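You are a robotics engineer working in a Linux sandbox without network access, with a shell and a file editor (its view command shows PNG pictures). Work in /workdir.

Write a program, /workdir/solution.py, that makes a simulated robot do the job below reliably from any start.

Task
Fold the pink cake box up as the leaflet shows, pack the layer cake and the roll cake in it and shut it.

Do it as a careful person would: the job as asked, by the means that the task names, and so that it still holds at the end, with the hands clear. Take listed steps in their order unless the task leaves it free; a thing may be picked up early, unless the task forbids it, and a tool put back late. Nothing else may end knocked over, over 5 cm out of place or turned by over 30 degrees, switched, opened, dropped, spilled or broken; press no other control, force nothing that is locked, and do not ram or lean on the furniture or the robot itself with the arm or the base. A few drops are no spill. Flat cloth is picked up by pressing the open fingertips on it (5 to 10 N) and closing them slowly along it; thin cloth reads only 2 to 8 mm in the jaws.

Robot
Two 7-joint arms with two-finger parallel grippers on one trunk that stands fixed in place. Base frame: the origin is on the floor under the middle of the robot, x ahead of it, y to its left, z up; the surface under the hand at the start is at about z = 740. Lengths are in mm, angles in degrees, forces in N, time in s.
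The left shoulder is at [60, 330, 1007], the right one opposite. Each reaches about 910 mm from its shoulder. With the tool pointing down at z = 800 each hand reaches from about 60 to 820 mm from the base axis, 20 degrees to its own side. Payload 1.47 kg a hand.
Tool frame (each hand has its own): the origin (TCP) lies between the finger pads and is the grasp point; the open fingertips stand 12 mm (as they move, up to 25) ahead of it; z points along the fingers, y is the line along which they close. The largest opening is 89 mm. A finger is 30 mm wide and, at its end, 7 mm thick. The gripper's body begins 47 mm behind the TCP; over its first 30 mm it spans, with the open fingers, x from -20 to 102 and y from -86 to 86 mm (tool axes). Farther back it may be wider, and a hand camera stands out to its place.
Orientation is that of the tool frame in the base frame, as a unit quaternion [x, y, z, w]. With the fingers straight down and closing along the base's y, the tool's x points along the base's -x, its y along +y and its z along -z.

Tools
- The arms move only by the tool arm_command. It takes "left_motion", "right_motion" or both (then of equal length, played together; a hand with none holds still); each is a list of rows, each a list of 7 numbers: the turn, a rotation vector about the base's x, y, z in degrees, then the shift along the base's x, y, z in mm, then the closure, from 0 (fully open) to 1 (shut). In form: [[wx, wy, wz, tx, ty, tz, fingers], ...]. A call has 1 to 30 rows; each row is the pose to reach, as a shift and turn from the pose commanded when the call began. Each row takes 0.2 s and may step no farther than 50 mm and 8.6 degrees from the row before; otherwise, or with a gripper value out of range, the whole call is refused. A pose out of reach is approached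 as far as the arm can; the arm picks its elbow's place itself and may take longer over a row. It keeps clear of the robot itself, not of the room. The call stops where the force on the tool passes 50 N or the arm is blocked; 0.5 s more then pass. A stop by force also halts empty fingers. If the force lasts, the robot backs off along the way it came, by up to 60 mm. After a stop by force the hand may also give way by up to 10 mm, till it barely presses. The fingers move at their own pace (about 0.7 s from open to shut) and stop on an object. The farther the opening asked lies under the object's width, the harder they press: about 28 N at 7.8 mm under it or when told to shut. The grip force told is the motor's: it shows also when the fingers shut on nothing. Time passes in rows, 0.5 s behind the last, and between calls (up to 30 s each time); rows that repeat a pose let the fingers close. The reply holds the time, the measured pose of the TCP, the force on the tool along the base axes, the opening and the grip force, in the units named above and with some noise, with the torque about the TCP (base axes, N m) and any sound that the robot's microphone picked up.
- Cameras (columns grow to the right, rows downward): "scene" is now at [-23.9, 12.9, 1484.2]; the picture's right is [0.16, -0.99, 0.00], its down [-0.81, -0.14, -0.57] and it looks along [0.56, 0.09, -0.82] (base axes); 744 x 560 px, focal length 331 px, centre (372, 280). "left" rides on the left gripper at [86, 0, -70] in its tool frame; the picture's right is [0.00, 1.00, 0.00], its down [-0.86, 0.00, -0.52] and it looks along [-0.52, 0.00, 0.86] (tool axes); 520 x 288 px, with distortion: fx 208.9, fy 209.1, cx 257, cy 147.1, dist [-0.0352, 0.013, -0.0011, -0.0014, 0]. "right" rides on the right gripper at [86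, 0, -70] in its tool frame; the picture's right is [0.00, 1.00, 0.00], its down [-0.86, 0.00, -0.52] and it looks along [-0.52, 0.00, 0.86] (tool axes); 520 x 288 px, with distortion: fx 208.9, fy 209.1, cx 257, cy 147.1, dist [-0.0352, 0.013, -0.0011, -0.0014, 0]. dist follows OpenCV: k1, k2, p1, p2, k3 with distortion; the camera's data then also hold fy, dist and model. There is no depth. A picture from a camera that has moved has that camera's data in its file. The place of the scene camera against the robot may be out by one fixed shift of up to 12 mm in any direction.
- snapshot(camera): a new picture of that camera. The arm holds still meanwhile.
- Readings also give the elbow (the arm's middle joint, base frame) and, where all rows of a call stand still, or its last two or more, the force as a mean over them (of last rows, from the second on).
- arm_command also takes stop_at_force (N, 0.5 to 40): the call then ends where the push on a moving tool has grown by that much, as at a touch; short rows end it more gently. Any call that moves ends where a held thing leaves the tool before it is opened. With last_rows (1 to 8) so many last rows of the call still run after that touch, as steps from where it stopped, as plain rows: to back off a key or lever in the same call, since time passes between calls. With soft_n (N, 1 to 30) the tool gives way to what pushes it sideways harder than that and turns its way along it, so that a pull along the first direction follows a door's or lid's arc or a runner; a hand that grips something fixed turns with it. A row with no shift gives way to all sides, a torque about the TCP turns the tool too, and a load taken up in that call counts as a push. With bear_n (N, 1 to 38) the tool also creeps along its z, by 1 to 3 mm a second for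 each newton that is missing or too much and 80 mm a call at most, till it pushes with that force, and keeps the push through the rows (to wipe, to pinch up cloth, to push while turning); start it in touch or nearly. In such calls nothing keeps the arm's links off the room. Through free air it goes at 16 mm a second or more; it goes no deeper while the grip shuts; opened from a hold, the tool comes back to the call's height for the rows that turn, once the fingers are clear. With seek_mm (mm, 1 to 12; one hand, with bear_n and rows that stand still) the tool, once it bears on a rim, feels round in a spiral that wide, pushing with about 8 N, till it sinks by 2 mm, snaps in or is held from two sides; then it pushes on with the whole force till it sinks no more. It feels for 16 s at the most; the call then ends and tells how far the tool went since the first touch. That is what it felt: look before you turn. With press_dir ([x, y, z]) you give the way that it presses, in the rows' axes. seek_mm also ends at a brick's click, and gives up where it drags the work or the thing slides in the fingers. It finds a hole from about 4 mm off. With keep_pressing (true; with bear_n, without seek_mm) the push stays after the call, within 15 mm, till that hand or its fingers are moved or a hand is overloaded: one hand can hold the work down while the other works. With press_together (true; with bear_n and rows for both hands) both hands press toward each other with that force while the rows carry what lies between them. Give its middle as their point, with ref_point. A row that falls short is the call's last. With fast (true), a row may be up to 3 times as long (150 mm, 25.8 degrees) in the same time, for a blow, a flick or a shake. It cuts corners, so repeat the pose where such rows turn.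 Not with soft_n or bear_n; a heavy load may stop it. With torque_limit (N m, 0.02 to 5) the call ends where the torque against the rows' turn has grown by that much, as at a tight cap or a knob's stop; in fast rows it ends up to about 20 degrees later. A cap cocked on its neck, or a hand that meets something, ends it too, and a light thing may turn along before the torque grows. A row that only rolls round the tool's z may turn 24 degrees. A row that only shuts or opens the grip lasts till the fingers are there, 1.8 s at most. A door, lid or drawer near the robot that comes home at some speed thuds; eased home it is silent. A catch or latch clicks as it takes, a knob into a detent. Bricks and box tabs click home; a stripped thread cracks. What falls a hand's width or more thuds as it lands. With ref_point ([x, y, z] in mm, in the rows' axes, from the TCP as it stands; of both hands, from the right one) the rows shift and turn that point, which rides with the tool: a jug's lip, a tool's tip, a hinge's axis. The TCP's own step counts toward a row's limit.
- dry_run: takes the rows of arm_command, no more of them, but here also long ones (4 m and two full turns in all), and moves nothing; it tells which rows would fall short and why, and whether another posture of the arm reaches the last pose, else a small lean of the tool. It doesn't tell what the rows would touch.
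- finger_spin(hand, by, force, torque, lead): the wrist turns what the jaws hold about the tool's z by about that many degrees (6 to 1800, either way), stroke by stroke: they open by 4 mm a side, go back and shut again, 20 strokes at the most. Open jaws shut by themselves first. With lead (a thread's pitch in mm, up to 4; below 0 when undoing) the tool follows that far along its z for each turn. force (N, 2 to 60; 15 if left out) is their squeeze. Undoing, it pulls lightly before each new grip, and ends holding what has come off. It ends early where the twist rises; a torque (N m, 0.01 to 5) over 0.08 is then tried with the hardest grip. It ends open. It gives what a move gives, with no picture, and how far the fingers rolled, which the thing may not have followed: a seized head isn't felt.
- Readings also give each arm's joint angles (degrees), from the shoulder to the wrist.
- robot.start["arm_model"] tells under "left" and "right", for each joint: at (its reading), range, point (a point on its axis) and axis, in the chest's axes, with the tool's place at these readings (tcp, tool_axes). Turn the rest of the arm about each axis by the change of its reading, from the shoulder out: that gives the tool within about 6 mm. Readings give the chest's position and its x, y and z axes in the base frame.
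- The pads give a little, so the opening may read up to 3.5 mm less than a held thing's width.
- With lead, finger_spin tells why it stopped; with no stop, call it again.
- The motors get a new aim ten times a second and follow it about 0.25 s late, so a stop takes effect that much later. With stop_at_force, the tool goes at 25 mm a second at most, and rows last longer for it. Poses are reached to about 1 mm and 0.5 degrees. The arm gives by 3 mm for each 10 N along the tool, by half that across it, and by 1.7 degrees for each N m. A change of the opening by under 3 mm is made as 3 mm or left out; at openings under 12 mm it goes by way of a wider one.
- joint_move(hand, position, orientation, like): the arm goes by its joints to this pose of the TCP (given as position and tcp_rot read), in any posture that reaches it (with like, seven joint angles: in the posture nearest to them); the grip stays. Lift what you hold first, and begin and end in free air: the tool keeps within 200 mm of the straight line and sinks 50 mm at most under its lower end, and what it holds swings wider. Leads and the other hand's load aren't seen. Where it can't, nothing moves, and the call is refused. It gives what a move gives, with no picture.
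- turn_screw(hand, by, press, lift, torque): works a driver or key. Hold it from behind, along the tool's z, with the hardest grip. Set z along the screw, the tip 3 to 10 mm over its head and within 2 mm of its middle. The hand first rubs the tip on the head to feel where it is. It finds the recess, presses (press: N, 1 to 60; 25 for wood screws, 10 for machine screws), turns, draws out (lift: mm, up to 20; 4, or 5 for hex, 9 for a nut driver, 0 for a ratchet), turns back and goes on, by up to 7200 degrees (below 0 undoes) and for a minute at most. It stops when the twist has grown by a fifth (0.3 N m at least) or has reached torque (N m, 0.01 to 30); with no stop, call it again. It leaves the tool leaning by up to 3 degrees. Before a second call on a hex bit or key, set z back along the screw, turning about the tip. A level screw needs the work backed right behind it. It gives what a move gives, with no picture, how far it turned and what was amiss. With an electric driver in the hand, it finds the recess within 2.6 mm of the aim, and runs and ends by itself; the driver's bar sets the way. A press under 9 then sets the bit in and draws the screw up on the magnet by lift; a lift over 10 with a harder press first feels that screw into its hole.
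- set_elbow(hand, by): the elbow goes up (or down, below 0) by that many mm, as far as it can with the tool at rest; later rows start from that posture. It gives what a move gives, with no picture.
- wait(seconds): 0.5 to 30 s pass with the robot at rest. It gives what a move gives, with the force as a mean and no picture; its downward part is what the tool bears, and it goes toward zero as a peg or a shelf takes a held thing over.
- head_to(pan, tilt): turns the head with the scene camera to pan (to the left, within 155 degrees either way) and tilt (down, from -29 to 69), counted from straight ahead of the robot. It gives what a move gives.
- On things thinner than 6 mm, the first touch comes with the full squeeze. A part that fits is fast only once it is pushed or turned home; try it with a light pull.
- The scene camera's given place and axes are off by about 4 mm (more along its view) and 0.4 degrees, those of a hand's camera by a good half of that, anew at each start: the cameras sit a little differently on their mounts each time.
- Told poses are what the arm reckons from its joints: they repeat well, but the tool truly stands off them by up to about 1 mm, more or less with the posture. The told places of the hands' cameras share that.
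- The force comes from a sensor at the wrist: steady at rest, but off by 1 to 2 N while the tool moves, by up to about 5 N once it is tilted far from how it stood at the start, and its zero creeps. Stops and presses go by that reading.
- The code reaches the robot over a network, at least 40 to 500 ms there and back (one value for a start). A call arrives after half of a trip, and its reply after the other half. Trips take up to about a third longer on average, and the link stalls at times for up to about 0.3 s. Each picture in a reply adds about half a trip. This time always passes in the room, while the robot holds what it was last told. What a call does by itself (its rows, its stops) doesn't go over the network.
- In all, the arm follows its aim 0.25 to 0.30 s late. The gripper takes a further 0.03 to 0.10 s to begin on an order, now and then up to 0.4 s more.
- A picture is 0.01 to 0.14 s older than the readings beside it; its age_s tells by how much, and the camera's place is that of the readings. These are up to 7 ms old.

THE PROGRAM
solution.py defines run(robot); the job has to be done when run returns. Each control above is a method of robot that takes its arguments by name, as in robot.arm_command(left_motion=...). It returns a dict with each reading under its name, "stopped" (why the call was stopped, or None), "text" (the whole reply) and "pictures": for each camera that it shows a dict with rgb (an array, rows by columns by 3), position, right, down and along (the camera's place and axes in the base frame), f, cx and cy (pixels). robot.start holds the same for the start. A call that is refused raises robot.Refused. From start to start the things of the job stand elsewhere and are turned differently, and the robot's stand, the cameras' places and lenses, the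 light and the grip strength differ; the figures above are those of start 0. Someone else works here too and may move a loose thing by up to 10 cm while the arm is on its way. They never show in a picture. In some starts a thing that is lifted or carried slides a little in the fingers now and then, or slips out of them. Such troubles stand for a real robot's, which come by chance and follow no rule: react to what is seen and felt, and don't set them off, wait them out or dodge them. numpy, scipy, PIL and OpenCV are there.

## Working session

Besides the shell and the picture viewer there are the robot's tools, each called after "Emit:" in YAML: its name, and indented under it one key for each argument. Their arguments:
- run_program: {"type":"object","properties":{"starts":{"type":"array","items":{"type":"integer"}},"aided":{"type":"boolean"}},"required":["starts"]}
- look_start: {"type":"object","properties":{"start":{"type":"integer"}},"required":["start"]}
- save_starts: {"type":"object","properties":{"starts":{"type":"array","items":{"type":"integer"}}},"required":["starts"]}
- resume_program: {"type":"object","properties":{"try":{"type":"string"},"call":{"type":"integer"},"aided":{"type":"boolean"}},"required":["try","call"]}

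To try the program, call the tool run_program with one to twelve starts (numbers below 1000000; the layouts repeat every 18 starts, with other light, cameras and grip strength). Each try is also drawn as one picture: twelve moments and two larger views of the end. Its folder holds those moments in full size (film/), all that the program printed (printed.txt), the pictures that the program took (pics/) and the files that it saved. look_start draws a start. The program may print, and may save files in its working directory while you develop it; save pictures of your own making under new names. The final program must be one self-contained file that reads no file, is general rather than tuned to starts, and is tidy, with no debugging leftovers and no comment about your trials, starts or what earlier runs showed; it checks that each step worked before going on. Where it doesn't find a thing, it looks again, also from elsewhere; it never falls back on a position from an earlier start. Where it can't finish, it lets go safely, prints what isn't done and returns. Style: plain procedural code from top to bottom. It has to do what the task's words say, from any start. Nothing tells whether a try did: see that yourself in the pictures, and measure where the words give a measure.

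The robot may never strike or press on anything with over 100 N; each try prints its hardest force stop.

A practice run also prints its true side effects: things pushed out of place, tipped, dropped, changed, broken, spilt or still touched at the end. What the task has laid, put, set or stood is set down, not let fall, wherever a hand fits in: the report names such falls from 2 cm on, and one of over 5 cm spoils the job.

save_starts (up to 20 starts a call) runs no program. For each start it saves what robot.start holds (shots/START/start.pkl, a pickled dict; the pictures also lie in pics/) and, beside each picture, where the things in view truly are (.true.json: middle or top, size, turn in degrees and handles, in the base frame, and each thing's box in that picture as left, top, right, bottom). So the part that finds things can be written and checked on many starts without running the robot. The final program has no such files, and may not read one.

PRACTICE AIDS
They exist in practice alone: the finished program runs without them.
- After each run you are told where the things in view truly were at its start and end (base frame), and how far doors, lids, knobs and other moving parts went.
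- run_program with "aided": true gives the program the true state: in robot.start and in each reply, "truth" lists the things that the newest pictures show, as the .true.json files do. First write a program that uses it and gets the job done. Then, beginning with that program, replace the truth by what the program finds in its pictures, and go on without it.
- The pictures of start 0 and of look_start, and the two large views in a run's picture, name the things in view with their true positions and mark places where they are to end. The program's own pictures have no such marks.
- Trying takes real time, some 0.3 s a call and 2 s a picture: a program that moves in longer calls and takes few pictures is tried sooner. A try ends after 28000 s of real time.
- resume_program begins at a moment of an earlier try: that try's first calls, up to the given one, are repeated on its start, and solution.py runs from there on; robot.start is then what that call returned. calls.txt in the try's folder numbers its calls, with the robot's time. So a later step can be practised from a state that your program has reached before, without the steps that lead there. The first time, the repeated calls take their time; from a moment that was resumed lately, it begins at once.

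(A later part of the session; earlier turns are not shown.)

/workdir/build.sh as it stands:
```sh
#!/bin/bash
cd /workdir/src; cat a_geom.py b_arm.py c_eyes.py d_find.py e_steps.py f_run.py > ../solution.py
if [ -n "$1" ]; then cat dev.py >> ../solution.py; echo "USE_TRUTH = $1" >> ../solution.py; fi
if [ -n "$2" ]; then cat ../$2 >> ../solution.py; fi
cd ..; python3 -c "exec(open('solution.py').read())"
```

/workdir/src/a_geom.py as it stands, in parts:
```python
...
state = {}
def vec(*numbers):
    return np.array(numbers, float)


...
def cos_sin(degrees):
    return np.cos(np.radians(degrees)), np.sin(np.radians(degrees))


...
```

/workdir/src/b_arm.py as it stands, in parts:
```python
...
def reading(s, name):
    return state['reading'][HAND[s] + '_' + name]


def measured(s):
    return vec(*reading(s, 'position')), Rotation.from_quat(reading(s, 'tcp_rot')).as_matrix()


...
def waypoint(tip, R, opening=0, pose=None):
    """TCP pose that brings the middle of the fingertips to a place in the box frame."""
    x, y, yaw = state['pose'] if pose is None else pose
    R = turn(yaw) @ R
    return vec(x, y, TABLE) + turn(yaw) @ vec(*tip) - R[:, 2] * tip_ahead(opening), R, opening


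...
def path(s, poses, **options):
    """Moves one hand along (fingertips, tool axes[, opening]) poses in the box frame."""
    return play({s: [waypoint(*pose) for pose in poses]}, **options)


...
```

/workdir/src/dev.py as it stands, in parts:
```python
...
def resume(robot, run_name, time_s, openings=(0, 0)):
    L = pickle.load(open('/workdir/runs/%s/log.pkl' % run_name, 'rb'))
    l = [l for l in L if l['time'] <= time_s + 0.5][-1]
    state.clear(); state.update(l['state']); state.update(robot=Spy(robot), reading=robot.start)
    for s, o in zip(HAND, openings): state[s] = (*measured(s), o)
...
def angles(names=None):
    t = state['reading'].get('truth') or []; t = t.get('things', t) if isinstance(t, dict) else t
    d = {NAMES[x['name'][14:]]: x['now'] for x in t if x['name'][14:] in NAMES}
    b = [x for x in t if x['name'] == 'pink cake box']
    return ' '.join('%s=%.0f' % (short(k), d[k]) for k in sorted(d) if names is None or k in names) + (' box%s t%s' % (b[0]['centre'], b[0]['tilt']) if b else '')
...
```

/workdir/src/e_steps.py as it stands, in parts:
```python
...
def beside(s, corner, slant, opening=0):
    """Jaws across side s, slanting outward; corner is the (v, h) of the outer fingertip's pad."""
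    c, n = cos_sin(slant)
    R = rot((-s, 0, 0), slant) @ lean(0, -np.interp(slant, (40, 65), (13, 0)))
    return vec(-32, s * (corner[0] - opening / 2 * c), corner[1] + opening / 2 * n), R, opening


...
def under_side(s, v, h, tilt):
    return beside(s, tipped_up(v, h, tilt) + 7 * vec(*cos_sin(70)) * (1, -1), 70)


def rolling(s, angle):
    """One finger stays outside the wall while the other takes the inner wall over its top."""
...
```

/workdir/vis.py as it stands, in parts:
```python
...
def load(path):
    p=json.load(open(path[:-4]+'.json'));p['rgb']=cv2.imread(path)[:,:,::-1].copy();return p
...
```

```bash
cd /workdir && cat src/c_eyes.py src/d_find.py; cat stub.py; ls runs | tail -20; cat tmp/lay.py; nproc; free -g
```

```text
# ---------------------------------------------------------------- seeing

FINE = 3
WOOD = vec(0.26, -0.36)


def develop(picture):
    """A picture freed of distortion and colour cast, with how much each pixel looks like each thing (-1 to 1)."""
    K = vec((picture['f'], 0, picture['cx']), (0, picture.get('fy', picture['f']), picture['cy']), (0, 0, 1))
    rgb = cv2.undistort(picture['rgb'], K, vec(*picture.get('dist', (0, 0, 0, 0, 0))))
    light = np.log(cv2.GaussianBlur(rgb.astype(np.float32), (0, 0), 0.8) + 4)
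    hues, wood = light[..., ::2] - light[..., 1:2], WOOD
    for _ in range(4):
        alike = hues[::3, ::3][np.linalg.norm(hues[::3, ::3] - wood, axis=2) < 0.17]
        wood = np.median(alike, axis=0) if len(alike) > 400 else wood
    red, blue = np.moveaxis(np.float32(hues + WOOD - wood), 2, 0)
    lit = (light[..., 0] - 3.8) / 0.3
    likeness = {
        'card': [(blue + 0.13) / 0.2, (red + 0.6 * blue - 0.12) / 0.1, (0.55 - red + blue) / 0.2, (0.68 - red) / 0.15, lit],
        'wood': [(-0.22 - blue) / 0.1, (red - 0.12) / 0.08, lit],
        'layer cake': [(red + blue - 0.78) / 0.25, (blue - 0.04) / 0.1],
        'roll cake': [(-0.02 - red) / 0.12, (-0.25 - blue) / 0.15]}
    view = {name: np.clip(np.min(tests, axis=0), -1, 1) for name, tests in likeness.items()}
    for name in CAKE_HEIGHT:
        # Glare tells neither for nor against a cake.
        view[name] = np.maximum(view[name], np.clip((light[..., 1] - 4.85) / 0.2, -1, 0))
    view.update(K=K, eye=vec(*picture['position']), axes=np.column_stack([picture['right'], picture['down'], picture['along']]))
    return view


def project(view, points):
    local = (points - view['eye']) @ view['axes']
    return (local[..., :2] / np.maximum(local[..., 2:], 10)) @ view['K'][:2, :2] + view['K'][:2, 2]


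def sample(view, thing, points):
    pixels = project(view, points).astype(np.float32)
    return cv2.remap(view[thing], pixels[..., 0], pixels[..., 1], cv2.INTER_LINEAR, borderValue=0)


def cover_counter(view, thing, faces):
    """A function that sums the likeness under the silhouette of faces near the given ones."""
    pixels = project(view, np.vstack(faces))
    size = view[thing].shape[::-1]
    low = np.clip(pixels.min(0) - 45, 0, np.subtract(size, 2)).astype(int)
    high = np.clip(pixels.max(0) + 45, low + 2, size).astype(int)
    patch = cv2.resize(view[thing][low[1]:high[1], low[0]:high[0]], None, fx=FINE, fy=FINE)
    ends = np.cumsum([len(face) for face in faces])[:-1]

    def cover(faces):
        corners = (project(view, np.vstack(faces)) - low + 0.5) * FINE - 0.5
        mask = np.zeros(patch.shape, np.uint8)
        for outline in np.split(np.int32(np.round(np.clip(corners, -2e4, 2e4) * 16)), ends):
            cv2.fillPoly(mask, [outline], 1, shift=4)
        count = cv2.countNonZero(mask)
        return cv2.mean(patch, mask)[0] * count / FINE ** 2, count / FINE ** 2
    return cover


def climb(worth, start, steps, halvings=5):
    """Pattern search for the highest worth, along single and paired directions."""
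    best, top = vec(*start), worth(vec(*start))
    single = np.diag(vec(*steps))
    paired = [single[i] + s * single[j] for i in range(min(3, len(best))) for j in range(i + 1, len(best)) for s in (1, -1)]
    for scale in 0.5 ** np.arange(halvings + 1):
        for sweep in range(12):
            before = top
            for direction in list(single) + (paired if sweep else []):
                for sign in (scale, -scale):
                    while (value := worth(best + sign * direction)) > top:
                        best, top = best + sign * direction, value
            if sweep and top - before < 0.5:
                break
    return best


def fit(view, thing, shape, start, steps, pull=0):
    """Fits shape(numbers) to the view; also tells the likeness under its silhouette, summed and as a mean."""
    cover = cover_counter(view, thing, shape(vec(*start)))
    best = climb(lambda numbers: cover(shape(numbers))[0] - np.sum(pull * np.abs(numbers - start)), start, steps)
    worth, pixels = cover(shape(best))
    return best, worth, worth / max(pixels, 1)


def search(view, thing, spots, guess, span, swing_by):
    """The (x, y, yaw) near a guess at which most of these spots have the thing's colour."""
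    shifts = np.mgrid[-span[0]:span[0] + 1:8, -span[1]:span[1] + 1:8, 0:1].reshape(3, -1).T + vec(*guess[:2], 0)
    found = []
    for yaw in guess[2] + np.arange(-swing_by, swing_by + 1, 6):
        worth = sample(view, thing, shifts[:, None] + spots @ turn(yaw).T).sum(1)
        found.append((worth.max(), *shifts[worth.argmax(), :2], yaw))
    return vec(*max(found)[1:])


# ---------------------------------------------------------------- finding things

CAKE_HEIGHT = {'layer cake': 34, 'roll cake': 35}
CAKE_SIZE, BOARD_SIZE, BOARD_HEIGHT = vec(140, 42), vec(180, 100), 12


def photograph(camera):
    view = develop(state['robot'].snapshot(camera=camera)['pictures'][camera])
    if camera == 'scene':
        correct(view, state['correction'])
    else:
        for thing in ('card', 'wood'):
            view[thing][165:, 225:295] = view[thing][225:, 190:330] = view[thing][250:] = 0
    return view


def correct(view, correction):
    view['eye'], view['axes'] = view['eye'] + correction[:3], turn(correction[3]) @ view['axes']
    return view


def card_spots(folds):
    return np.vstack([face + k * (face.mean(0) - face) for face in box_faces((0, 0, 0), folds) for k in (0.15, 0.5)])


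def box_in(view, expected, span=120, swing_by=30):
    """The box's pose and folds in a view, and how well it fills its silhouette.

    The named folds are tried both as expected and as they were before; the latter must fit clearly better to win.
    """
    names = list(expected)

    def folds(angles):
        return {**state['folds'], **dict(zip(names, angles))}

    def best_fit(angles):
        poses = [search(view, 'card', card_spots(folds(angles)), state['pose'], (span, span), swing_by), state['pose']]
        return max((fit(view, 'card', lambda numbers: box_faces(numbers[:3], folds(numbers[3:])), np.r_[pose, angles],
                        [6, 6, 2] + [16] * len(names), vec(0, 0, 0, *[0.2] * len(names))) for pose in poses),
                   key=lambda result: result[1])
    found = best_fit(list(expected.values()))
    before = best_fit([state['folds'].get(name, 0) for name in names]) if names else found
    numbers, _, filled = before if before[1] > found[1] + 60 else found
    return numbers[:3], folds(numbers[3:]), filled


def look(expected=(), span=120, swing_by=30):
    """Updates the box's pose, and the folds that are expected to have changed."""
    for _ in range(2):
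        pose, folds, filled = box_in(photograph('scene'), dict(expected), span, swing_by)
        if filled > 0.3:
            state['pose'], state['folds'] = pose, folds
            return
        stand_aside()
        span, swing_by = 280, 90
    raise RuntimeError('the box is not to be seen')


def table_edge(view, near):
    """The x of the table's front edge, where the wood ends."""
    xs, ys = np.arange(180, near[0] - 40), near[1] + np.arange(-280, 280, 4)
    points = np.stack(np.broadcast_arrays(xs[:, None], ys, TABLE), -1)
    wood = np.where(sample(view, 'card', points) > -0.5, 0, sample(view, 'wood', points))
    return xs[np.argmin(np.cumsum(wood.sum(1)))] + 0.5


def survey():
    """Measures the flat blank and the table's edge with a hand camera, and corrects the scene camera by it.

    Two views from opposite sides cancel the errors of the hand camera's mount.
    """
    s, poses, edges = 1 if state['pose'][1] > 40 else -1, [], []
    above = (*state['pose'][:2], 0)
    for way in (1, -1):
        play({s: [waypoint((30, 0, 240), down(), 0, above), waypoint((30, way * 15, 240), down(90 * way, 6), 0, above)]}, hold=2)
        view = photograph(HAND[s])
        poses.append(box_in(view, {})[0])
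        edges.append(table_edge(view, poses[-1]))
    park(s)
    if np.linalg.norm(poses[0] - poses[1]) > 20 or abs(edges[0] - edges[1]) > 20:
        raise RuntimeError('the two views of the blank disagree')
    state['pose'], state['edge'], state['correction'] = np.mean(poses, 0), np.mean(edges), np.zeros(4)
    view, faces = photograph('scene'), box_faces(state['pose'], {})
    cover = cover_counter(view, 'card', faces)

    def worth(c):
        return cover([(face - view['eye'] - c[:3]) @ turn(c[3]) + view['eye'] for face in faces])[0] - 0.2 * abs(c[2])
    state['correction'] = climb(worth, np.zeros(4), (4, 4, 4, 0.3))


def cake_faces(name, place):
    """The coloured faces of a cake at (x, y, height of its underside, yaw)."""
    if name == 'layer cake':
        half, section = 67, vec((-19.5, 31), (-19.5, 34), (19.5, 34), (19.5, 31))
    else:
        half, section = 69, vec(*[(21 * c, 17.5 + 17.5 * n) for c, n in map(cos_sin, range(0, 360, 30))])
    ends = [np.c_[np.full(len(section), end), section] @ turn(place[3]).T + place[:3] for end in (-half, half)]
    return ends + [vec(ends[0][i - 1], ends[0][i], ends[1][i], ends[1][i - 1]) for i in range(len(section))]


def cake_in(view, name, guess, span, rise=0):
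    """Where the view shows the cake near the guess, or None. With rise, its height is fitted too."""
    spots = np.mgrid[-60:61:20, -12:13:12, 0:1].reshape(3, -1).T + vec(0, 0, guess[2] + CAKE_HEIGHT[name] - 3)
    x, y, yaw = search(view, name, spots, guess[[0, 1, 3]], span, 90)
    place, _, filled = fit(view, name, lambda p: cake_faces(name, p), (x, y, guess[2], yaw), (4, 4, rise, 3))
    return place if filled > 0.3 else None


def find_cake(name):
    """Looks over the whole table with the scene camera, then with the hands' cameras."""
    stand_aside()
    guess = vec(600, 0, TABLE + BOARD_HEIGHT, 0)
    place = cake_in(photograph('scene'), name, guess, (350, 650))
    for s in HAND:
        if place is None:
            play({s: [(vec(520, s * 400, 1080), down(0, 25), 0)]}, hold=2)
            place = cake_in(photograph(HAND[s]), name, guess, (350, 650))
    if place is None:
        raise RuntimeError('the %s is not to be seen' % name)
    return place


def gap(points, place, size):
    """Least distance from the points to a rectangle at (x, y, height, yaw); below 0 inside it."""
    out = np.abs((points[:, :2] - place[:2]) @ turn(place[3])[:2, :2]) - size / 2
    return np.min(np.linalg.norm(np.maximum(out, 0), axis=1) + np.minimum(out.max(1), 0))


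def area(u_from, u_to, v_from, v_to):
    return np.mgrid[u_from:u_to:30j, v_from:v_to:50j].reshape(2, -1).T


BLANK = np.vstack([np.linspace(panel[3][i - 1], panel[3][i], 12) for panel in PANELS.values() for i in range(len(panel[3]))])


def placed(points, pose):
    return points @ turn(pose[2])[:2, :2].T + pose[:2]


def room(pose, card=BLANK, hands=BLANK):
    """How far the card keeps from the boards, and the hands' low reach from the cakes on them."""
    return min(min(gap(placed(card, pose), board, BOARD_SIZE), gap(placed(hands, pose), board, CAKE_SIZE))
               for board in state['boards'].values())


def roomy_pose(xs, y, leeway, card=BLANK, hands=BLANK):
    """A square pose with room to work in, at the farthest of these x and as near to y as can be."""
    return max((vec(x, y + aside, 0) for x in xs for aside in range(-leeway, leeway + 1, 6)),
               key=lambda pose: min(room(pose, card, hands), 22) + 0.03 * pose[0] - 0.1 * abs(pose[1] - y))
"""offline smoke test: kinematic robot, perception stubbed"""
import sys, json, pickle
exec(open('/workdir/solution.py').read().split('# ---- practice')[0])
np.set_printoptions(precision=1, suppress=True, linewidth=200)
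n = int(sys.argv[1]) if len(sys.argv) > 1 else 7
st0 = pickle.load(open(f'/workdir/shots/{n}/start.pkl', 'rb'))
T = {x['name']: x for m in (n + 18, n) for x in json.load(open(f'/workdir/shots/{m}/pics/000_scene.true.json'))['things']}
TRACE = []
class Robot:
    class Refused(Exception): pass
    start = st0; t = 0
    def __init__(s): s.p = {h: [vec(*st0[h + '_position']), Rotation.from_quat(st0[h + '_tcp_rot']).as_matrix(), 89] for h in HAND.values()}
    def reply(s, stopped=None):
        r = dict(stopped=stopped, time_s=s.t)
        for h, (p, R, w) in s.p.items(): r.update({h + '_position': p.tolist(), h + '_tcp_rot': Rotation.from_matrix(R).as_quat().tolist(), h + '_gripper_width': 6.4, h + '_gripper_force': 3, h + '_force': [0, 0, 0]})
        return r
    def arm_command(s, **a):
        json.dumps(a); N = 0
        for h in HAND.values():
            rows = a.get(h + '_motion')
            if rows is None: continue
            N = len(rows); assert 1 <= N <= 30
            p0, R0, _ = s.p[h]; last = s.p[h]
            for r in rows:
                cur = [p0 + r[3:6], Rotation.from_rotvec(np.radians(r[:3])).as_matrix() @ R0, 89 * (1 - r[6])]
                assert 0 <= r[6] <= 1, r; assert np.linalg.norm(cur[0] - last[0]) <= 50; assert np.degrees(np.linalg.norm(rotation_between(last[1], cur[1]))) <= 8.6
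                last = cur; TRACE.append((state['task'], h, *cur, state['pose'].copy(), dict(state['folds']), False))
            s.p[h] = last
        s.t += N * 0.2 + 0.8
        return s.reply('as much as was asked' if 'stop_at_force' in a else None)
    def joint_move(s, hand, position, orientation, like):
        json.dumps([position, orientation, like]); s.p[hand][:2] = vec(*position), Rotation.from_quat(orientation).as_matrix(); s.t += 3
        TRACE.append((state['task'], hand, *s.p[hand], state['pose'].copy(), dict(state['folds']), like)); return s.reply()
    def wait(s, seconds): s.t += seconds; return s.reply()
    def __getattr__(s, k): return lambda **a: s.reply()
    def snapshot(s, camera): return dict(pictures={camera: st0['pictures'][camera]})
b = T['pink cake box']; POSE = vec(*b['centre'][:2], b['yaw'] + 90)
def look(expected=(), **k):
    if 'edge' not in state: state['pose'] = POSE
    state['folds'].update(expected)
_drag = drag
def drag():
    _drag(); state['pose'] = state['pose'] + (np.clip(max(overhang(50), overhang(-50)) - 24, -65, 40), 0, 0)
def survey():
    state['edge'] = (301, 399, 253, 350, 407, 293, 353, 351, 279, 248, 287, 250, 284, 287, 347, 259, 353, 353)[n]
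    s = 1 if state['pose'][1] > 40 else -1; above = (*state['pose'][:2], 0)
    for way in (1, -1): play({s: [waypoint((30, 0, 240), down(), 0, above), waypoint((30, way * 15, 240), down(90 * way, 6), 0, above)]}, hold=2)
    park(s)
def find_cake(name):
    stand_aside(); return vec(*T[name]['centre'][:2], 752, T[name]['yaw']) + sum(np.r_[d * k, 0] for _, nm, d, k in state['pushes'] if nm == name and 'pack' not in state['task'])
def cake_in(view, name, guess, *a): return guess.copy()
def holds(*a): pass
def box_in(view, e, *a): return state['pose'], {**state['folds'], **e}, 1
if '-y0' in sys.argv:
    _rp = roomy_pose
    def roomy_pose(xs, liked, *a, **k): return _rp(xs, liked, *a, **k) * (1, len(xs) == 1, 1)
_attempt = attempt
def attempt(what, *a, **k):
    _attempt(what, *a, **k)
    if 'move the box' in what or 'lift' in what or 'raise the front' in what: print(state['pose'][:2].round(), end=' ')
    if '-v' in sys.argv: print(int(R.t), what, state['pose'])
R = Robot(); run(R); print(R.t, state['pushes'])

if '-r' in sys.argv:
    Q = {}; worst = {}
    for k, (task, h, p, Rm, w, pose, folds, like) in enumerate(TRACE):
        sd = 1 if h == 'left' else -1
        if like: Q[h] = vec(*like)
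        q = Q[h]
        for it in range(12):
            tcp, ax, pts, axes = forward(sd, q)
            e = np.r_[(p - tcp) / 300, rotation_between(ax, Rm)]
            if it and np.linalg.norm(e) < 1e-3: break
            J = np.vstack([np.cross(axes, tcp - pts).T / 300, axes.T])
            inv = J.T @ np.linalg.inv(J @ J.T + 1e-4 * np.eye(6))
            relax = -np.radians(q) * vec(0, 0, 0.1, 0, 0.02, 0, 0.3 * (abs(q[6]) > 160)) * (it == 0)
            st = inv @ (e - J @ relax) + relax
            q = np.clip(q + np.degrees(st / max(1, np.abs(st).max() / 0.3)), *JOINT_RANGE)
        Q[h] = q; m = np.minimum(q - JOINT_RANGE[0], JOINT_RANGE[1] - q); m[3] = min(m[3], q[3] - 22)
        sc = m.min() - 300 * np.linalg.norm(e)
        if sc < worst.get((task, h), (5,))[0]: worst[task, h] = (sc, k, q.round(), p.round(), round(300 * np.linalg.norm(e)))
    for k, v in worst.items(): print('  ', k, 'margin %.0f' % v[0], *v[1:])
def boxpts(x0,x1,y0,y1,d0,d1,st=4):
    g=[np.linspace(a,b,max(2,int(abs(b-a)/st)+1)) for a,b in((x0,x1),(y0,y1),(d0,d1))]
    return np.stack(np.meshgrid(*g),-1).reshape(-1,3)
_G = {}
def grip_points(w):
    w = round(w)
    if w in _G: return _G[w]
    o=w/2; up=24.3-tip_ahead(w); G={}
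    f=np.vstack([boxpts(-15.5,15.5,o,o+7,0,12,7),boxpts(-15.5,15.5,o,o+13.5,12,38,7)]); G['finger']=np.vstack([f,f*[1,-1,1]])
    k=np.vstack([boxpts(-18,18,max(0,o*(62-d)/24),np.interp(d,[38,48,62],[13.5,20,50])*(1-o/44.5)+o/44.5*np.interp(d,[38,50],[62,86]),d,d,9) for d in np.arange(38,72-up,6)]); G['knuckle']=np.vstack([k,k*[1,-1,1]])
    G['body']=np.vstack([boxpts(-25,30,-51,51,72-up,100-up,14),boxpts(-37,37,-51,51,100-up,150,14),boxpts(-45,45,-45,45,150,300,25),boxpts(-20,20,-51-o*.8,51+o*.8,60-up,85-up,12)])
    G['cam']=boxpts(74,106,-14,14,90-up,125-up,12); G['block']=boxpts(-60,-28,-16,16,105-up,148-up,14)
    _G[w] = np.vstack(list(G.values()))*[1,1,-1] + (0, 0, tip_ahead(w)); return _G[w]
if '-c' in sys.argv:
    worst = {}
    for k, (task, h, p, Rm, w, pose, folds, like) in enumerate(TRACE):
        if 'pack' in task or 'board' in task: continue
        X = grip_points(w) @ Rm.T + p
        X = X[X[:, 2] < 820]
        if not len(X): continue
        for name, b in state['boards'].items():
            L = (X - (*b[:2], 740)) @ turn(b[3])
            for what, half, top in (('cake', (70, 21), 47), ('board', (90, 50), 12)):
                d = np.linalg.norm(np.maximum(np.c_[np.abs(L[:, :2]) - half, L[:, 2] - top], 0), axis=1).min()
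                if d < worst.get((task, name, what), (18,))[0]: worst[task, name, what] = (round(d), k, h, p.round())
    for k, v in worst.items(): print('  ', k, *v)
044_start1
044_start7
044_start9
045_start1
045_start7
045_start9
046_start1
046_start7
046_start9
047_start2
047_start7
047_start9
048_start1
049_start15
049_start2
049_start4
049_start9
050_start9
051_start9
052_start9
import json
E=(301, 399, 276, 350, 407, 293, 353, 333, 279, 244, 287, 250, 284, 287, 347, 259, 353, 353)
for n in range(18):
    T = {x['name']: x for m in (n + 18, n) for x in json.load(open(f'/workdir/shots/{m}/pics/000_scene.true.json'))['things']}
    f=lambda k: '%4.0f %4.0f %4.0f'%(*T[k]['centre'][:2],(T[k]['yaw']+(90 if 'box' in k else 0)+180)%360-180) if k in T else '-'
    print(n,E[n],'|',f('pink cake box'),'|',f('layer cake'),'|',f('roll cake'),'|',[k for k in T if 'box' not in k and 'cake' not in k])
2
               total        used        free      shared  buff/cache   available
Mem:               3           0           3           0           0           3
Swap:              0           0           0
```

```bash
cd /workdir && cat runs/050_start9/printed.txt | cut -c1-330; sed -n 100,130p runs/050_start9/calls.txt | cut -c1-200; cat runs/051*/printed.txt runs/052*/printed.txt | cut -c1-200
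```

```text
 304 straighten the fro [369.  -1.   0.] err [-0.9  0.7 -0.2] front=nan/87 back=nan/64
312.0 arm Fl[0, 0, 0] | r [  4. -94.  10.] w35.9 e[-0.2  0.4  0. ] r0.3 q[149, -14, -115, 148, -45, 25, -106] Fr[0, 0, 0] back=66 LFE=98 LBE=97 LI=0
313.2 arm Fl[0, 0, 1] | r [  4. -93.   4.] w35.9 e[0.4 0.5 1.6] r0.1 q[152, -16, -118, 148, -48, 25, -104] Fr[-1, -2, 6] back=66 LFE=98 LBE=97 LI=0
318.9 arm | l [ 67.  70. 206.] w0.0 e[-0.3 -0.8 -0.1] r0.3 q[18, -10, -4, 139, 62, 56, -116] Fl[1, 0, 1] Fr[0, -1, 5] back=92 LFE=98
321.2 arm Fl[1, 0, 1] | r [  4. -93.   6.] w2.1 e[0.5 0.3 0.6] r0.1 q[151, -16, -117, 148, -47, 25, -105] Fr[0, -1, 1] back=91 LFE=98
324.9 arm | l [  0. 230. 164.] w0.0 e[ 0.  -0.1 -0.6] r0.4 q[1, -49, 10, 171, 41, 39, -64] Fl[0, 0, 1] Fr[0, -1, 0] back=92 LFE=98 LBE=97
327.8 arm | l [-32. 238.  46.] w0.0 e[ 0.3 -0.9  0. ] r0.3 q[-8, 20, -19, 148, 63, 81, -81] Fl[1, 0, 2] Fr[0, -1, 0] LI=0 back=92 LT=-0 LO=0
329.4 arm Fl[1, -1, 1] | r [  4. -94.   6.] w2.1 e[0.1 0.2 0.5] r0.2 q[139, -17, -115, 154, -49, 10, -110] Fr[0, 0, 1] LI=0 back=92 LT=-0 LO=0
332.1 arm | l [-32. 141.  93.] w0.0 e[ 0.2 -0.5  0.4] r0.3 q[1, 5, -10, 157, 75, 75, -72] Fl[1, 1, 1] Fr[0, -1, 1] LI=5 LT=5 LO=37 LFE=98 LBE=97 back=92
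336.2 arm | l [-31. 101.  41.] w0.0 e[ 0.5  2.1 -0.2] r0.4 q[5, 17, -5, 154, 88, 71, -81] Fl[0, 5, 1] | r [  5. -94.   6.] w2.3 e[ 1.2 -0.8  1.1] r0.1 q[152, -15, -118, 148, -47, 25, -105] Fr[0, -4, 4] LT=-16 LFE=98 LO=82 LI=-13 LBE=97 back=92
339.2 arm | l [-32.  86.  74.] w0.0 e[ 0.1  3.2 -0.3] r0.5 q[7, 9, -3, 157, 88, 70, -75] Fl[-1, 7, 1] Fr[1, -6, 5] LT=14 LI=7 LFE=98 LO=91 LBE=109 back=92
340.9 arm | l [-32.  99.  46.] w0.0 e[ 0.3 -0.6 -0.3] r0.2 q[5, 16, -4, 155, 88, 71, -80] Fl[1, 0, 1] Fr[0, -2, 4] LT=2 LFE=98 LO=86 LI=1 LBE=97 back=92
342.9 arm | l [-32.  92.  74.] w56.7 e[-0.3 -0.6 -0. ] r0.3 q[1, 20, -4, 153, 87, 82, -83] Fl[0, 0, 0] Fr[0, -2, 4] LT=5 LI=5 LFE=98 LO=90 LBE=97 back=92
349.6 arm | l [-32.  85.  14.] w22.9 e[ 0.3 -0.5  0.3] r0.3 q[-36, 3, 76, 156, -41, 17, 79] Fl[0, -1, 3] Fr[0, -1, 1] LFE=90 LI=138 LO=90 LT=21 LBE=90 back=92
351.4 arm | l [-32.  93.  11.] w6.3 e[ 0.3 -0.1 -0.3] r0.4 q[-37, 2, 76, 157, -42, 16, 79] Fl[-1, 1, 1] Fr[0, -1, 1] LFE=90 LI=127 LO=90 LT=52 LBE=90 back=92
352.9 arm | l [-32.  90.  16.] w30.4 e[-0.  -0.3  0. ] r0.4 q[-36, -3, 79, 158, -26, 14, 68] Fl[0, -1, 1] Fr[-1, 0, 1] LFE=90 LI=121 LO=89 LT=38 LBE=90 back=91
354.7 arm | l [-33. 184. 130.] w30.0 e[-0.7 -1.   0. ] r0.4 q[8, -40, 27, 165, 16, 41, 20] Fl[0, 0, 1] Fr[0, -1, 1] back=92 LI=73 LT=25
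355.9 arm Fl[0, 0, 1] | r [  4. -94.  10.] w39.9 e[ 0.1 -0.2 -0. ] r0.1 q[150, -14, -116, 148, -45, 25, -107] Fr[0, 0, 0] back=81 LI=73 LT=25 LFE=89
359.9 arm Fl[0, 0, 1] | r [ -65. -113.  127.] w35.9 e[0.4 0.7 0.5] r0.3 q[82, -29, -39, 152, -22, 54, -30] Fr[0, 0, 0] LI=73 LT=25 LFE=89 LO=51 LBE=89
362.9 arm | l [-20. 250. 170.] w0.0 e[ 0.6 -0.3 -0.2] r0.3 q[0, -34, 14, 152, 9, 61, 8] Fl[0, 0, 1] | r [ -19. -250.  171.] w0.0 e[0.4 0.4 0.6] r0.3 q[48, -38, -30, 151, -20, 64, 33] Fr[0, 0, 1] LT=25 LI=73 LO=51 LFE=89 LBE=89
 362 straighten the fro [369.   1.   0.] err [-11.6  -5.6   3.8] LO=51/76
100 292.1 s snapshot
101 296.0 s arm_command
102 297.6 s arm_command
103 298.7 s arm_command
104 300.1 s arm_command
105 301.2 s arm_command
106 304.2 s arm_command
107 304.3 s snapshot
108 312.0 s arm_command
109 313.2 s arm_command
110 318.9 s arm_command
111 321.2 s arm_command
112 324.9 s arm_command
113 327.8 s arm_command
114 329.4 s arm_command
115 332.1 s arm_command
116 336.2 s arm_command
117 339.2 s arm_command
118 340.9 s arm_command
119 342.9 s arm_command
120 349.6 s arm_command
121 351.4 s arm_command
122 352.9 s arm_command
123 354.7 s arm_command
124 355.9 s arm_command
125 359.9 s arm_command
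126 362.9 s arm_command
127 363.0 s snapshot
[100.  73.] o0/0.0 e [-1.6 -1.3] F [ 1.  2. -3.] front=85 LBE=97 LFE=98 LI=-13 LO=83 LT=-19 RBE=92 RFE=92 box[369.0, 1.0, 751.0] t6
[93. 74.] o0/0.0 e [-1.9  0.2] F [0. 3. 0.] front=85 LBE=97 LFE=98 LI=6 LO=91 LT=9 RBE=91 RFE=91 box[370.0, 0.0, 743.0] t1
[88. 74.] o0/0.0 e [-0.  -0.1] F [0. 6. 1.] front=85 LBE=105 LFE=98 LI=7 LO=91 LT=13 RBE=92 RFE=92 box[370.0, -2.0, 743.0] t1
[83. 74.] o0/0.0 e [ 1.3 -0.7] F [-1.  8.  2.] front=85 LBE=114 LFE=98 LI=8 LO=91 LT=18 RBE=93 RFE=94 box[370.0, -5.0, 743.0] t1
[91. 75.] o60/59.6 e [-2.1  0.5] F [1. 0. 0.] LBE=97 LFE=98 LI=7 LO=90 LT=9 RBE=91 RFE=92 box[368.0, -1.0, 741.0] t0
[88. 74.] o59/60.1 e [-2.6 -0.1] F [1. 1. 1.] LBE=97 LFE=98 LI=11 LO=91 LT=14 RBE=91 RFE=92 box[368.0, -1.0, 741.0] t0
[85. 72.] o58/57.1 e [-2.3  0.2] F [0. 1. 1.] LBE=97 LFE=98 LI=15 LO=91 LT=18 RBE=91 RFE=91 box[368.0, -1.0, 741.0] t0
[82. 70.] o57/57.1 e [-1.8  0.1] F [1. 1. 2.] LBE=97 LFE=98 LI=19 LO=91 LT=22 RBE=91 RFE=92 box[367.0, -1.0, 741.0] t0
[80. 68.] o56/57.1 e [-2.3 -0.2] F [1. 1. 2.] LBE=97 LFE=98 LI=24 LO=91 LT=26 RBE=91 RFE=92 box[367.0, -1.0, 741.0] t0
[78. 65.] o55/54.0 e [-2.1  0.7] F [1. 1. 2.] LBE=97 LFE=98 LI=30 LO=91 LT=30 RBE=92 RFE=92 box[367.0, -1.0, 741.0] t0
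[77. 63.] o53/51.7 e [-2.  0.] F [0. 2. 2.] front=85 LBE=97 LFE=98 LI=38 LO=91 LT=32 RBE=92 RFE=92 box[367.0, -2.0, 741.0] t0
[76. 60.] o52/51.7 e [-2.5  0.2] F [0. 1. 2.] front=85 LBE=97 LFE=98 LI=42 LO=90 LT=36 RBE=92 RFE=92 box[367.0, -2.0, 741.0] t0
[75. 57.] o50/50.0 e [-2.2  0. ] F [0. 2. 2.] front=85 LBE=97 LFE=98 LI=46 LO=90 LT=40 RBE=91 RFE=92 box[367.0, -1.0, 741.0] t0
[75. 54.] o48/48.3 e [-2.5  0.4] F [0. 0. 2.] front=85 LBE=97 LFE=98 LI=50 LO=90 LT=44 RBE=91 RFE=92 box[367.0, -1.0, 741.0] t0
[75. 51.] o47/45.6 e [-2.6  0.4] F [0. 1. 2.] front=85 LBE=97 LFE=98 LI=55 LO=90 LT=47 RBE=91 RFE=92 box[367.0, -1.0, 741.0] t0
[75. 49.] o45/45.1 e [ 0.1 -0.1] F [ 0. -0.  2.] front=85 LBE=97 LFE=98 LI=57 LO=90 LT=50 box[368.0, 0.0, 741.0] t0
[76. 48.] o44/45.1 e [ 0.  -0.1] F [ 0. -0.  2.] front=85 LBE=97 LFE=98 LI=59 LO=90 LT=53 box[368.0, 0.0, 741.0] t0
[76. 46.] o42/42.4 e [-0.1 -0.5] F [-0. -0.  2.] front=85 LBE=97 LFE=98 LI=61 LO=89 LT=56 box[368.0, 0.0, 741.0] t0
[77. 43.] o41/42.4 e [-0.8  0.3] F [ 0. -0.  2.] front=85 LBE=97 LI=61 LO=90 LT=59 box[368.0, 0.0, 741.0] t0
[78. 40.] o39/37.6 e [-0.3  0.2] F [1. 1. 3.] front=85 LBE=97 LI=65 LO=90 LT=62 box[368.0, 0.0, 741.0] t0
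[79. 37.] o38/37.2 e [-0.2  0. ] F [ 0. -0.  2.] front=85 LBE=97 LI=67 LO=90 LT=64 box[368.0, 0.0, 741.0] t0
[80. 34.] o36/37.2 e [-0.3  0.3] F [ 1. -1.  2.] front=85 LBE=97 LI=68 LO=90 LT=65 box[369.0, 1.0, 741.0] t0
[81. 32.] o34/33.2 e [ 0.2 -0.1] F [ 0. -1.  2.] front=85 LBE=97 LI=73 LO=90 LT=67 box[369.0, 0.0, 741.0] t0
[81. 28.] o33/33.2 e [-0.6 -0.1] F [ 0. -0.  2.] front=85 LBE=97 LI=74 LO=90 LT=68 box[369.0, 0.0, 741.0] t0
[82. 24.] o31/30.9 e [ 0.  -0.3] F [-0.  0.  2.] front=85 LBE=97 LI=80 LO=90 LT=68 box[369.0, 0.0, 741.0] t0
[83. 20.] o29/29.2 e [-0.2  0.3] F [ 0. -0.  1.] front=85 LBE=95 LI=84 LO=89 LT=69 box[369.0, 0.0, 741.0] t0
[84. 16.] o27/26.0 e [ 0.2 -0.2] F [ 0. -0.  2.] front=85 LBE=93 LI=87 LO=89 LT=70 box[369.0, 0.0, 741.0] t0
[86. 14.] o23/22.5 e [0.3 0. ] F [ 0. -0.  1.] front=85 LBE=92 LI=92 LO=89 LT=70 box[369.0, 0.0, 741.0] t0
```

```bash
cd /workdir && cat > x1.py <<'EOF'
def run(robot):
    resume(robot, '050_start9', 305, (57, 0)); s = 1
    state[s] = waypoint(*beside(s, (98, 46), 80, 57))
    N = ('left top', 'left inner', 'left back ear', 'left front ear', 'left outer', 'front', 'back')
    for a, b in ((15, 60), (65, 100), (105, 120), (125, 140), (145, 160)):
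        path(s, [rolling(s, t) for t in range(a, b + 1, 5)])
        print(b, 'e', measured(s)[0] - state[s][0], 'w %.1f' % reading(s, 'gripper_width'), np.round(reading(s, 'force')), np.round(reading(s, 'joint angles')), angles(N), reading(s, 'elbow'))
EOF
./build.sh False x1.py; ls runs/050_start9 | head; python3 - <<'EOF'
import pickle
L = pickle.load(open('/workdir/runs/050_start9/log.pkl','rb'))
for l in L: print(l['time'], l['state']['pose'], l['true'].get('pose'))
EOF
```

```text
calls.txt
film
film.png
log.pkl
pics
printed.txt
solution.py
304.2 [370.   0.   0.] [369.  -1.   0.]
362.9 [ 3.68125e+02 -3.12500e-01 -1.87500e-01] [369.   1.   0.]
```

Emit:
resume_program:
  try: "050_start9"
  call: 119
  aided: true

```text
start 9: the program ran to its end; ended at 353 s after 5 calls; force stops 0; side effects: cake box right front ear is still touched; cake box right back ear is still touched; cake box left side is still touched; cake box left inner is still touched; picture: runs/053_start9/film.png
truly, at the start (base frame, mm): pink cake box middle [377.0, 116.0, 741.0], turned -81.0 degrees; layer cake middle [523.0, 374.0, 769.0], turned 102.0 degrees; pink cake box inside top [381.0, 117.0, 742.0], turned -81.0 degrees; roll cake middle [607.0, -270.0, 769.0], turned 150.0 degrees; pink cake box left back ear middle [448.0, 250.0, 741.0], turned to 0.0 degrees (shut 90.0, open 0.0); pink cake box left lid wing middle [544.0, 253.0, 741.0], turned to 0.0 degrees (shut 90.0, open 0.0); pink cake box left wall top middle [353.0, 270.0, 741.0], turned to 0.0 degrees (shut 90.0, open 0.0); black work board middle [523.0, 374.0, 746.0], turned 102.0 degrees; pink cake box left outer wall middle [358.0, 239.0, 741.0], turned to 0.0 degrees (shut 90.0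, open 0.0); pink cake box left inner wall middle [348.0, 301.0, 741.0], turned to 0.0 degrees (shut 90.0, open 0.0); pink cake box back wall middle [469.0, 130.0, 741.0], turned to -0.0 degrees (shut 90.0, open 0.0); pink cake box lid middle [559.0, 145.0, 741.0], turned to 0.0 degrees (shut 90.0, open 0.0); pink cake box left front ear middle [268.0, 222.0, 741.0], turned to -0.0 degrees (shut 90.0, open 0.0); pink cake box tuck flap middle [646.0, 159.0, 741.0], turned to -0.0 degrees (shut 90.0, open 0.0); pink cake box right inner wall middle [407.0, -69.0, 741.0], turned to 0.0 degrees (shut 90.0, open 0.0); pink cake box right wall top middle [402.0, -38.0, 741.0], turned to 0.0 degrees (shut 90.0, open 0.0)
truly, at the end (base frame, mm): pink cake box middle [369.0, 0.0, 741.0], turned -90.0 degrees; pink cake box inside top [373.0, 0.0, 742.0], turned -90.0 degrees; roll cake middle [607.0, -270.0, 769.0], turned 150.0 degrees; pink cake box right back ear middle [404.0, -93.0, 768.0], turned to 90.6 degrees (shut 90.0, open 0.0); pink cake box left inner wall middle [368.0, 83.0, 777.0], turned to 137.8 degrees (shut 90.0, open 0.0); pink cake box right front ear middle [332.0, -93.0, 771.0], turned to 90.7 degrees (shut 90.0, open 0.0); pink cake box left outer wall middle [368.0, 95.0, 770.0], turned to 90.4 degrees (shut 90.0, open 0.0); pink cake box right outer wall middle [369.0, -125.0, 741.0], turned to 0.7 degrees (shut 90.0, open 0.0); pink cake box left wall top middle [368.0, 94.0, 801.0], turned to 21.2 degrees (shut 90.0, open 0.0); pink cake box right wall top middle [369.0, -156.0, 742.0], turned to 0.5 degrees (shut 90.0, open 0.0); pink cake box front wall middle [303.0, 0.0, 770.0], turned to 85.3 degrees (shut 90.0, open 0.0); pink cake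 box right inner wall middle [369.0, -187.0, 743.0], turned to 0.3 degrees (shut 90.0, open 0.0); pink cake box back wall middle [431.0, 0.0, 770.0], turned to 91.5 degrees (shut 90.0, open 0.0); pink cake box left lid wing middle [431.0, 110.0, 864.0], turned to -2.3 degrees (shut 90.0, open 0.0); pink cake box lid middle [430.0, 0.0, 861.0], turned to -1.3 degrees (shut 90.0, open 0.0); pink cake box tuck flap middle [429.0, 0.0, 950.0], turned to 1.2 degrees (shut 90.0, open 0.0)
truly, parts that move: pink cake box left back ear turns from 90 (shut) to 0 (open) degrees: 0 at the start, 0 to 109.4 on the way, 90.2 at the end; pink cake box left lid wing turns from 90 (shut) to 0 (open) degrees: 0 at the start, -3.9 to 0 on the way, -2.3 at the end; pink cake box left wall top turns from 90 (shut) to 0 (open) degrees: 0 at the start, -16.4 to 21.2 on the way, 21.2 at the end; pink cake box left outer wall turns from 90 (shut) to 0 (open) degrees: 0 at the start, 0 to 90.9 on the way, 90.4 at the end; pink cake box left inner wall turns from 90 (shut) to 0 (open) degrees: 0 at the start, -12.7 to 137.8 on the way, 137.8 at the end; pink cake box back wall turns from 90 (shut) to 0 (open) degrees: -0 at the start, -0 to 91.7 on the way, 91.5 at the end; pink cake box lid turns from 90 (shut) to 0 (open) degrees: 0 at the start, -1.3 to 0 on the way, -1.3 at the end; pink cake box left front ear turns from 90 (shut) to 0 (open) degrees: -0 at the start, -0 to 98.1 on the way, 89.9 at the end
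60 e [-1.3  0.1 -0.1] w 54.4 [1. 1. 2.] [ 21. -11.  15. 162. 109.  27. -61.] front=85 LBE=97 LFE=98 LI=46 LO=91 LT=20 box[367.0, -1.0, 741.0] t0 [49.0, 319.9, 1304.2]
100 e [-0.8 -0.3  0.3] w 44.7 [-0. -0.  2.] [  2. -10.  47. 161.  18.  11.  33.] back=92 front=85 LBE=97 LFE=98 LI=90 LO=90 LT=18 box[368.0, 0.0, 741.0] t0 [41.0, 291.9, 1302.1]
120 e [-1.6 -0.5  0.5] w 38.0 [ 0. -1.  2.] [-15.  -9.  63. 157.  -4.  18.  52.] back=92 front=85 LBE=97 LFE=98 LI=109 LO=90 LT=17 box[368.0, 0.0, 741.0] t0 [49.1, 279.0, 1300.0]
140 e [-1.3 -0.8  0.6] w 31.3 [-0.  0.  2.] [-23.  -6.  69. 157. -13.  17.  59.] back=92 front=85 LBE=97 LFE=93 LI=127 LO=90 LT=16 box[368.0, 0.0, 741.0] t0 [67.0, 280.1, 1300.0]
160 e [-1.1 -1.1  0.3] w 23.1 [ 0. -1.  3.] [-33.   2.  73. 156. -39.  17.  78.] back=92 front=85 LBE=90 LFE=90 LI=138 LO=90 LT=21 box[369.0, 0.0, 741.0] t0 [110.0, 303.0, 1299.1]
```

```bash
cd /workdir && cat > x1.py <<'EOF'
def rolling(s, angle):
    reach = np.interp(angle, (55, 100, 135, 155), (22, 39, 39, 48))
    c, n = cos_sin(angle)
    inner = vec(np.interp(angle, (0, 90, 180), (96.8, 93, 90)) - reach * n, np.interp(angle, (0, 90, 180), (59, 60, 59)) + reach * c)
    outer = vec(97.5, min(46, inner[1]))
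    across = inner - outer
    return beside(s, outer, np.degrees(np.arctan2(across[1], -across[0])), np.linalg.norm(across))
def run(robot):
    resume(robot, '050_start9', 305, (0, 0)); s = 1
    c, n = cos_sin(90); state[s] = waypoint(*under_side(s, 95.8 + 47 * c + n, 1 + 47 * n - c, 0))
    N = ('left top', 'left inner', 'left back ear', 'left front ear', 'left outer', 'front', 'back')
    path(s, [beside(s, (98, 46), 80, opening) for opening in (0, 17, 34, 34)])
    for a, b in ((15, 25), (30, 40), (45, 60), (65, 80), (85, 100), (105, 120), (125, 140), (145, 160)):
        path(s, [rolling(s, t) for t in range(a, b + 1, 5)])
        print(b, 'e', measured(s)[0] - state[s][0], 'w %.1f' % reading(s, 'gripper_width'), np.round(reading(s, 'force')), angles(N))
    path(s, [beside(s, (93.5, 12), 0)], hold=5)
    print('w %.1f' % reading(s, 'gripper_width'), np.round(reading(s, 'force')), angles(N), state['reading']['text'][-400:], [k for k in state['reading']])
EOF
./build.sh False x1.py
```

```text
(no output)
```

Emit:
resume_program:
  try: "050_start9"
  call: 116
  aided: true

```text
start 9: the program ran to its end; ended at 352 s after 10 calls; force stops 0; side effects: cake box right front ear is still touched; cake box right back ear is still touched; cake box left side is still touched; cake box left inner is still touched; picture: runs/054_start9/film.png
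truly, at the start (base frame, mm): pink cake box middle [377.0, 116.0, 741.0], turned -81.0 degrees; layer cake middle [523.0, 374.0, 769.0], turned 102.0 degrees; pink cake box inside top [381.0, 117.0, 742.0], turned -81.0 degrees; roll cake middle [607.0, -270.0, 769.0], turned 150.0 degrees; pink cake box left back ear middle [448.0, 250.0, 741.0], turned to 0.0 degrees (shut 90.0, open 0.0); pink cake box left lid wing middle [544.0, 253.0, 741.0], turned to 0.0 degrees (shut 90.0, open 0.0); pink cake box left wall top middle [353.0, 270.0, 741.0], turned to 0.0 degrees (shut 90.0, open 0.0); black work board middle [523.0, 374.0, 746.0], turned 102.0 degrees; pink cake box left outer wall middle [358.0, 239.0, 741.0], turned to 0.0 degrees (shut 90.0, open 0.0); pink cake box left inner wall middle [348.0, 301.0, 741.0], turned to 0.0 degrees (shut 90.0, open 0.0); pink cake box back wall middle [469.0, 130.0, 741.0], turned to -0.0 degrees (shut 90.0, open 0.0); pink cake box lid middle [559.0, 145.0, 741.0], turned to 0.0 degrees (shut 90.0, open 0.0); pink cake box left front ear middle [268.0, 222.0, 741.0], turned to -0.0 degrees (shut 90.0, open 0.0); pink cake box tuck flap middle [646.0, 159.0, 741.0], turned to -0.0 degrees (shut 90.0, open 0.0); pink cake box right inner wall middle [407.0, -69.0, 741.0], turned to 0.0 degrees (shut 90.0, open 0.0); pink cake box right wall top middle [402.0, -38.0, 741.0], turned to 0.0 degrees (shut 90.0, open 0.0)
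truly, at the end (base frame, mm): pink cake box middle [368.0, -2.0, 741.0], turned -89.0 degrees; pink cake box inside top [372.0, -2.0, 742.0], turned -89.0 degrees; roll cake middle [607.0, -270.0, 769.0], turned 150.0 degrees; pink cake box left inner wall middle [367.0, 90.0, 772.0], turned to 108.6 degrees (shut 90.0, open 0.0); pink cake box right back ear middle [404.0, -94.0, 768.0], turned to 91.7 degrees (shut 90.0, open 0.0); pink cake box left outer wall middle [367.0, 94.0, 770.0], turned to 89.9 degrees (shut 90.0, open 0.0); pink cake box right front ear middle [332.0, -94.0, 771.0], turned to 91.9 degrees (shut 90.0, open 0.0); pink cake box left wall top middle [367.0, 92.0, 800.0], turned to 71.7 degrees (shut 90.0, open 0.0); pink cake box right outer wall middle [370.0, -127.0, 741.0], turned to 0.7 degrees (shut 90.0, open 0.0); pink cake box left back ear middle [402.0, 92.0, 768.0], turned to 89.6 degrees (shut 90.0, open 0.0); pink cake box right wall top middle [370.0, -158.0, 742.0], turned to 0.5 degrees (shut 90.0, open 0.0); pink cake box front wall middle [303.0, -2.0, 770.0], turned to 85.3 degrees (shut 90.0, open 0.0); pink cake box right inner wall middle [370.0, -189.0, 743.0], turned to 0.3 degrees (shut 90.0, open 0.0); pink cake box back wall middle [431.0, -1.0, 770.0], turned to 91.4 degrees (shut 90.0, open 0.0); pink cake box left lid wing middle [430.0, 108.0, 864.0], turned to -1.3 degrees (shut 90.0, open 0.0); pink cake box lid middle [430.0, -1.0, 861.0], turned to -1.2 degrees (shut 90.0, open 0.0)
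truly, parts that move: pink cake box left back ear turns from 90 (shut) to 0 (open) degrees: 0 at the start, 0 to 99.7 on the way, 89.6 at the end; pink cake box left lid wing turns from 90 (shut) to 0 (open) degrees: 0 at the start, -4.1 to 0 on the way, -1.3 at the end; pink cake box left wall top turns from 90 (shut) to 0 (open) degrees: 0 at the start, -16.4 to 94.7 on the way, 71.7 at the end; pink cake box left outer wall turns from 90 (shut) to 0 (open) degrees: 0 at the start, 0 to 90.6 on the way, 89.9 at the end; pink cake box left inner wall turns from 90 (shut) to 0 (open) degrees: 0 at the start, -12.7 to 108.6 on the way, 108.6 at the end; pink cake box back wall turns from 90 (shut) to 0 (open) degrees: -0 at the start, -0 to 91.7 on the way, 91.4 at the end; pink cake box lid turns from 90 (shut) to 0 (open) degrees: 0 at the start, -1.2 to 0 on the way, -1.2 at the end; pink cake box left front ear turns from 90 (shut) to 0 (open) degrees: -0 at the start, -0 to 98.1 on the way, 89.6 at the end
25 e [-0.8  0.1  0.4] w 34.9 [1. 2. 0.] back=92 LBE=96 LFE=98 LI=8 LO=91 LT=10 box[368.0, -1.0, 742.0] t1
40 e [-1.7  0.8  0.5] w 35.3 [1. 3. 2.] back=92 LBE=98 LFE=98 LI=13 LO=91 LT=18 box[368.0, -2.0, 741.0] t0
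60 e [-1.1  0.8  1.2] w 35.3 [0. 3. 4.] back=92 LBE=100 LFE=98 LI=14 LO=91 LT=43 box[368.0, -2.0, 741.0] t0
80 e [-1.  -0.7  1. ] w 39.7 [1. 2. 3.] front=85 LBE=100 LFE=98 LI=14 LO=91 LT=67 box[367.0, -2.0, 741.0] t0
100 e [-1.2 -1.   1.1] w 45.1 [1. 1. 4.] back=92 front=85 LBE=97 LFE=98 LI=25 LO=90 LT=71 box[367.0, -2.0, 741.0] t0
120 e [-0.9 -1.   0.7] w 40.7 [-0. -0.  5.] back=91 front=85 LBE=97 LFE=96 LI=57 LO=90 LT=71 box[367.0, -2.0, 741.0] t0
140 e [-1.2 -0.9 -0.1] w 32.3 [ 0. -1.  1.] back=91 front=85 LBE=95 LFE=92 LI=52 LO=90 LT=92 box[367.0, -1.0, 741.0] t0
160 e [-1.7 -1.  -0.2] w 23.1 [ 0. -1.  2.] back=91 front=85 LBE=93 LFE=91 LI=66 LO=90 LT=95 box[367.0, 0.0, 741.0] t0
w 6.3 [-1.  2. 10.] back=91 front=85 LBE=90 LFE=90 LI=109 LO=90 LT=72 box[368.0, -2.0, 741.0] t0 4.9]
right_moment: [-0.01, -0.01, -0.03]
right_gripper_width: 2.3
right_gripper_force: 20.0
right_joint angles: [151.8, -15.3, -118.2, 148.1, -46.6, 24.7, -105.0]
right_elbow: [171.1, -337.2, 1283.1]
left joints allow a turn about the tool's z of: [270.0, -100.0]
chest position: [-0.1, -0.0, 1006.9]
chest axes: [[1.0, 0.0, 0.0002], [0.0, 1.0, 0.0], [-0.0002, 0.0, 1.0]]
head pan, tilt: [-0.1, 57.0] ['stopped', 'text', 'time_s', 'left_position', 'left_tcp_rot', 'left_force', 'left_mean force', 'left_moment', 'left_gripper_width', 'left_gripper_force', 'left_joint angles', 'left_elbow', 'right_position', 'right_tcp_rot', 'right_force', 'right_mean force', 'right_moment', 'right_gripper_width', 'right_gripper_force', 'right_joint angles', 'right_elbow', "left joints allow a turn about the tool's z of", 'chest position', 'chest axes', 'head pan, tilt', 'truth', 'pictures']
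```

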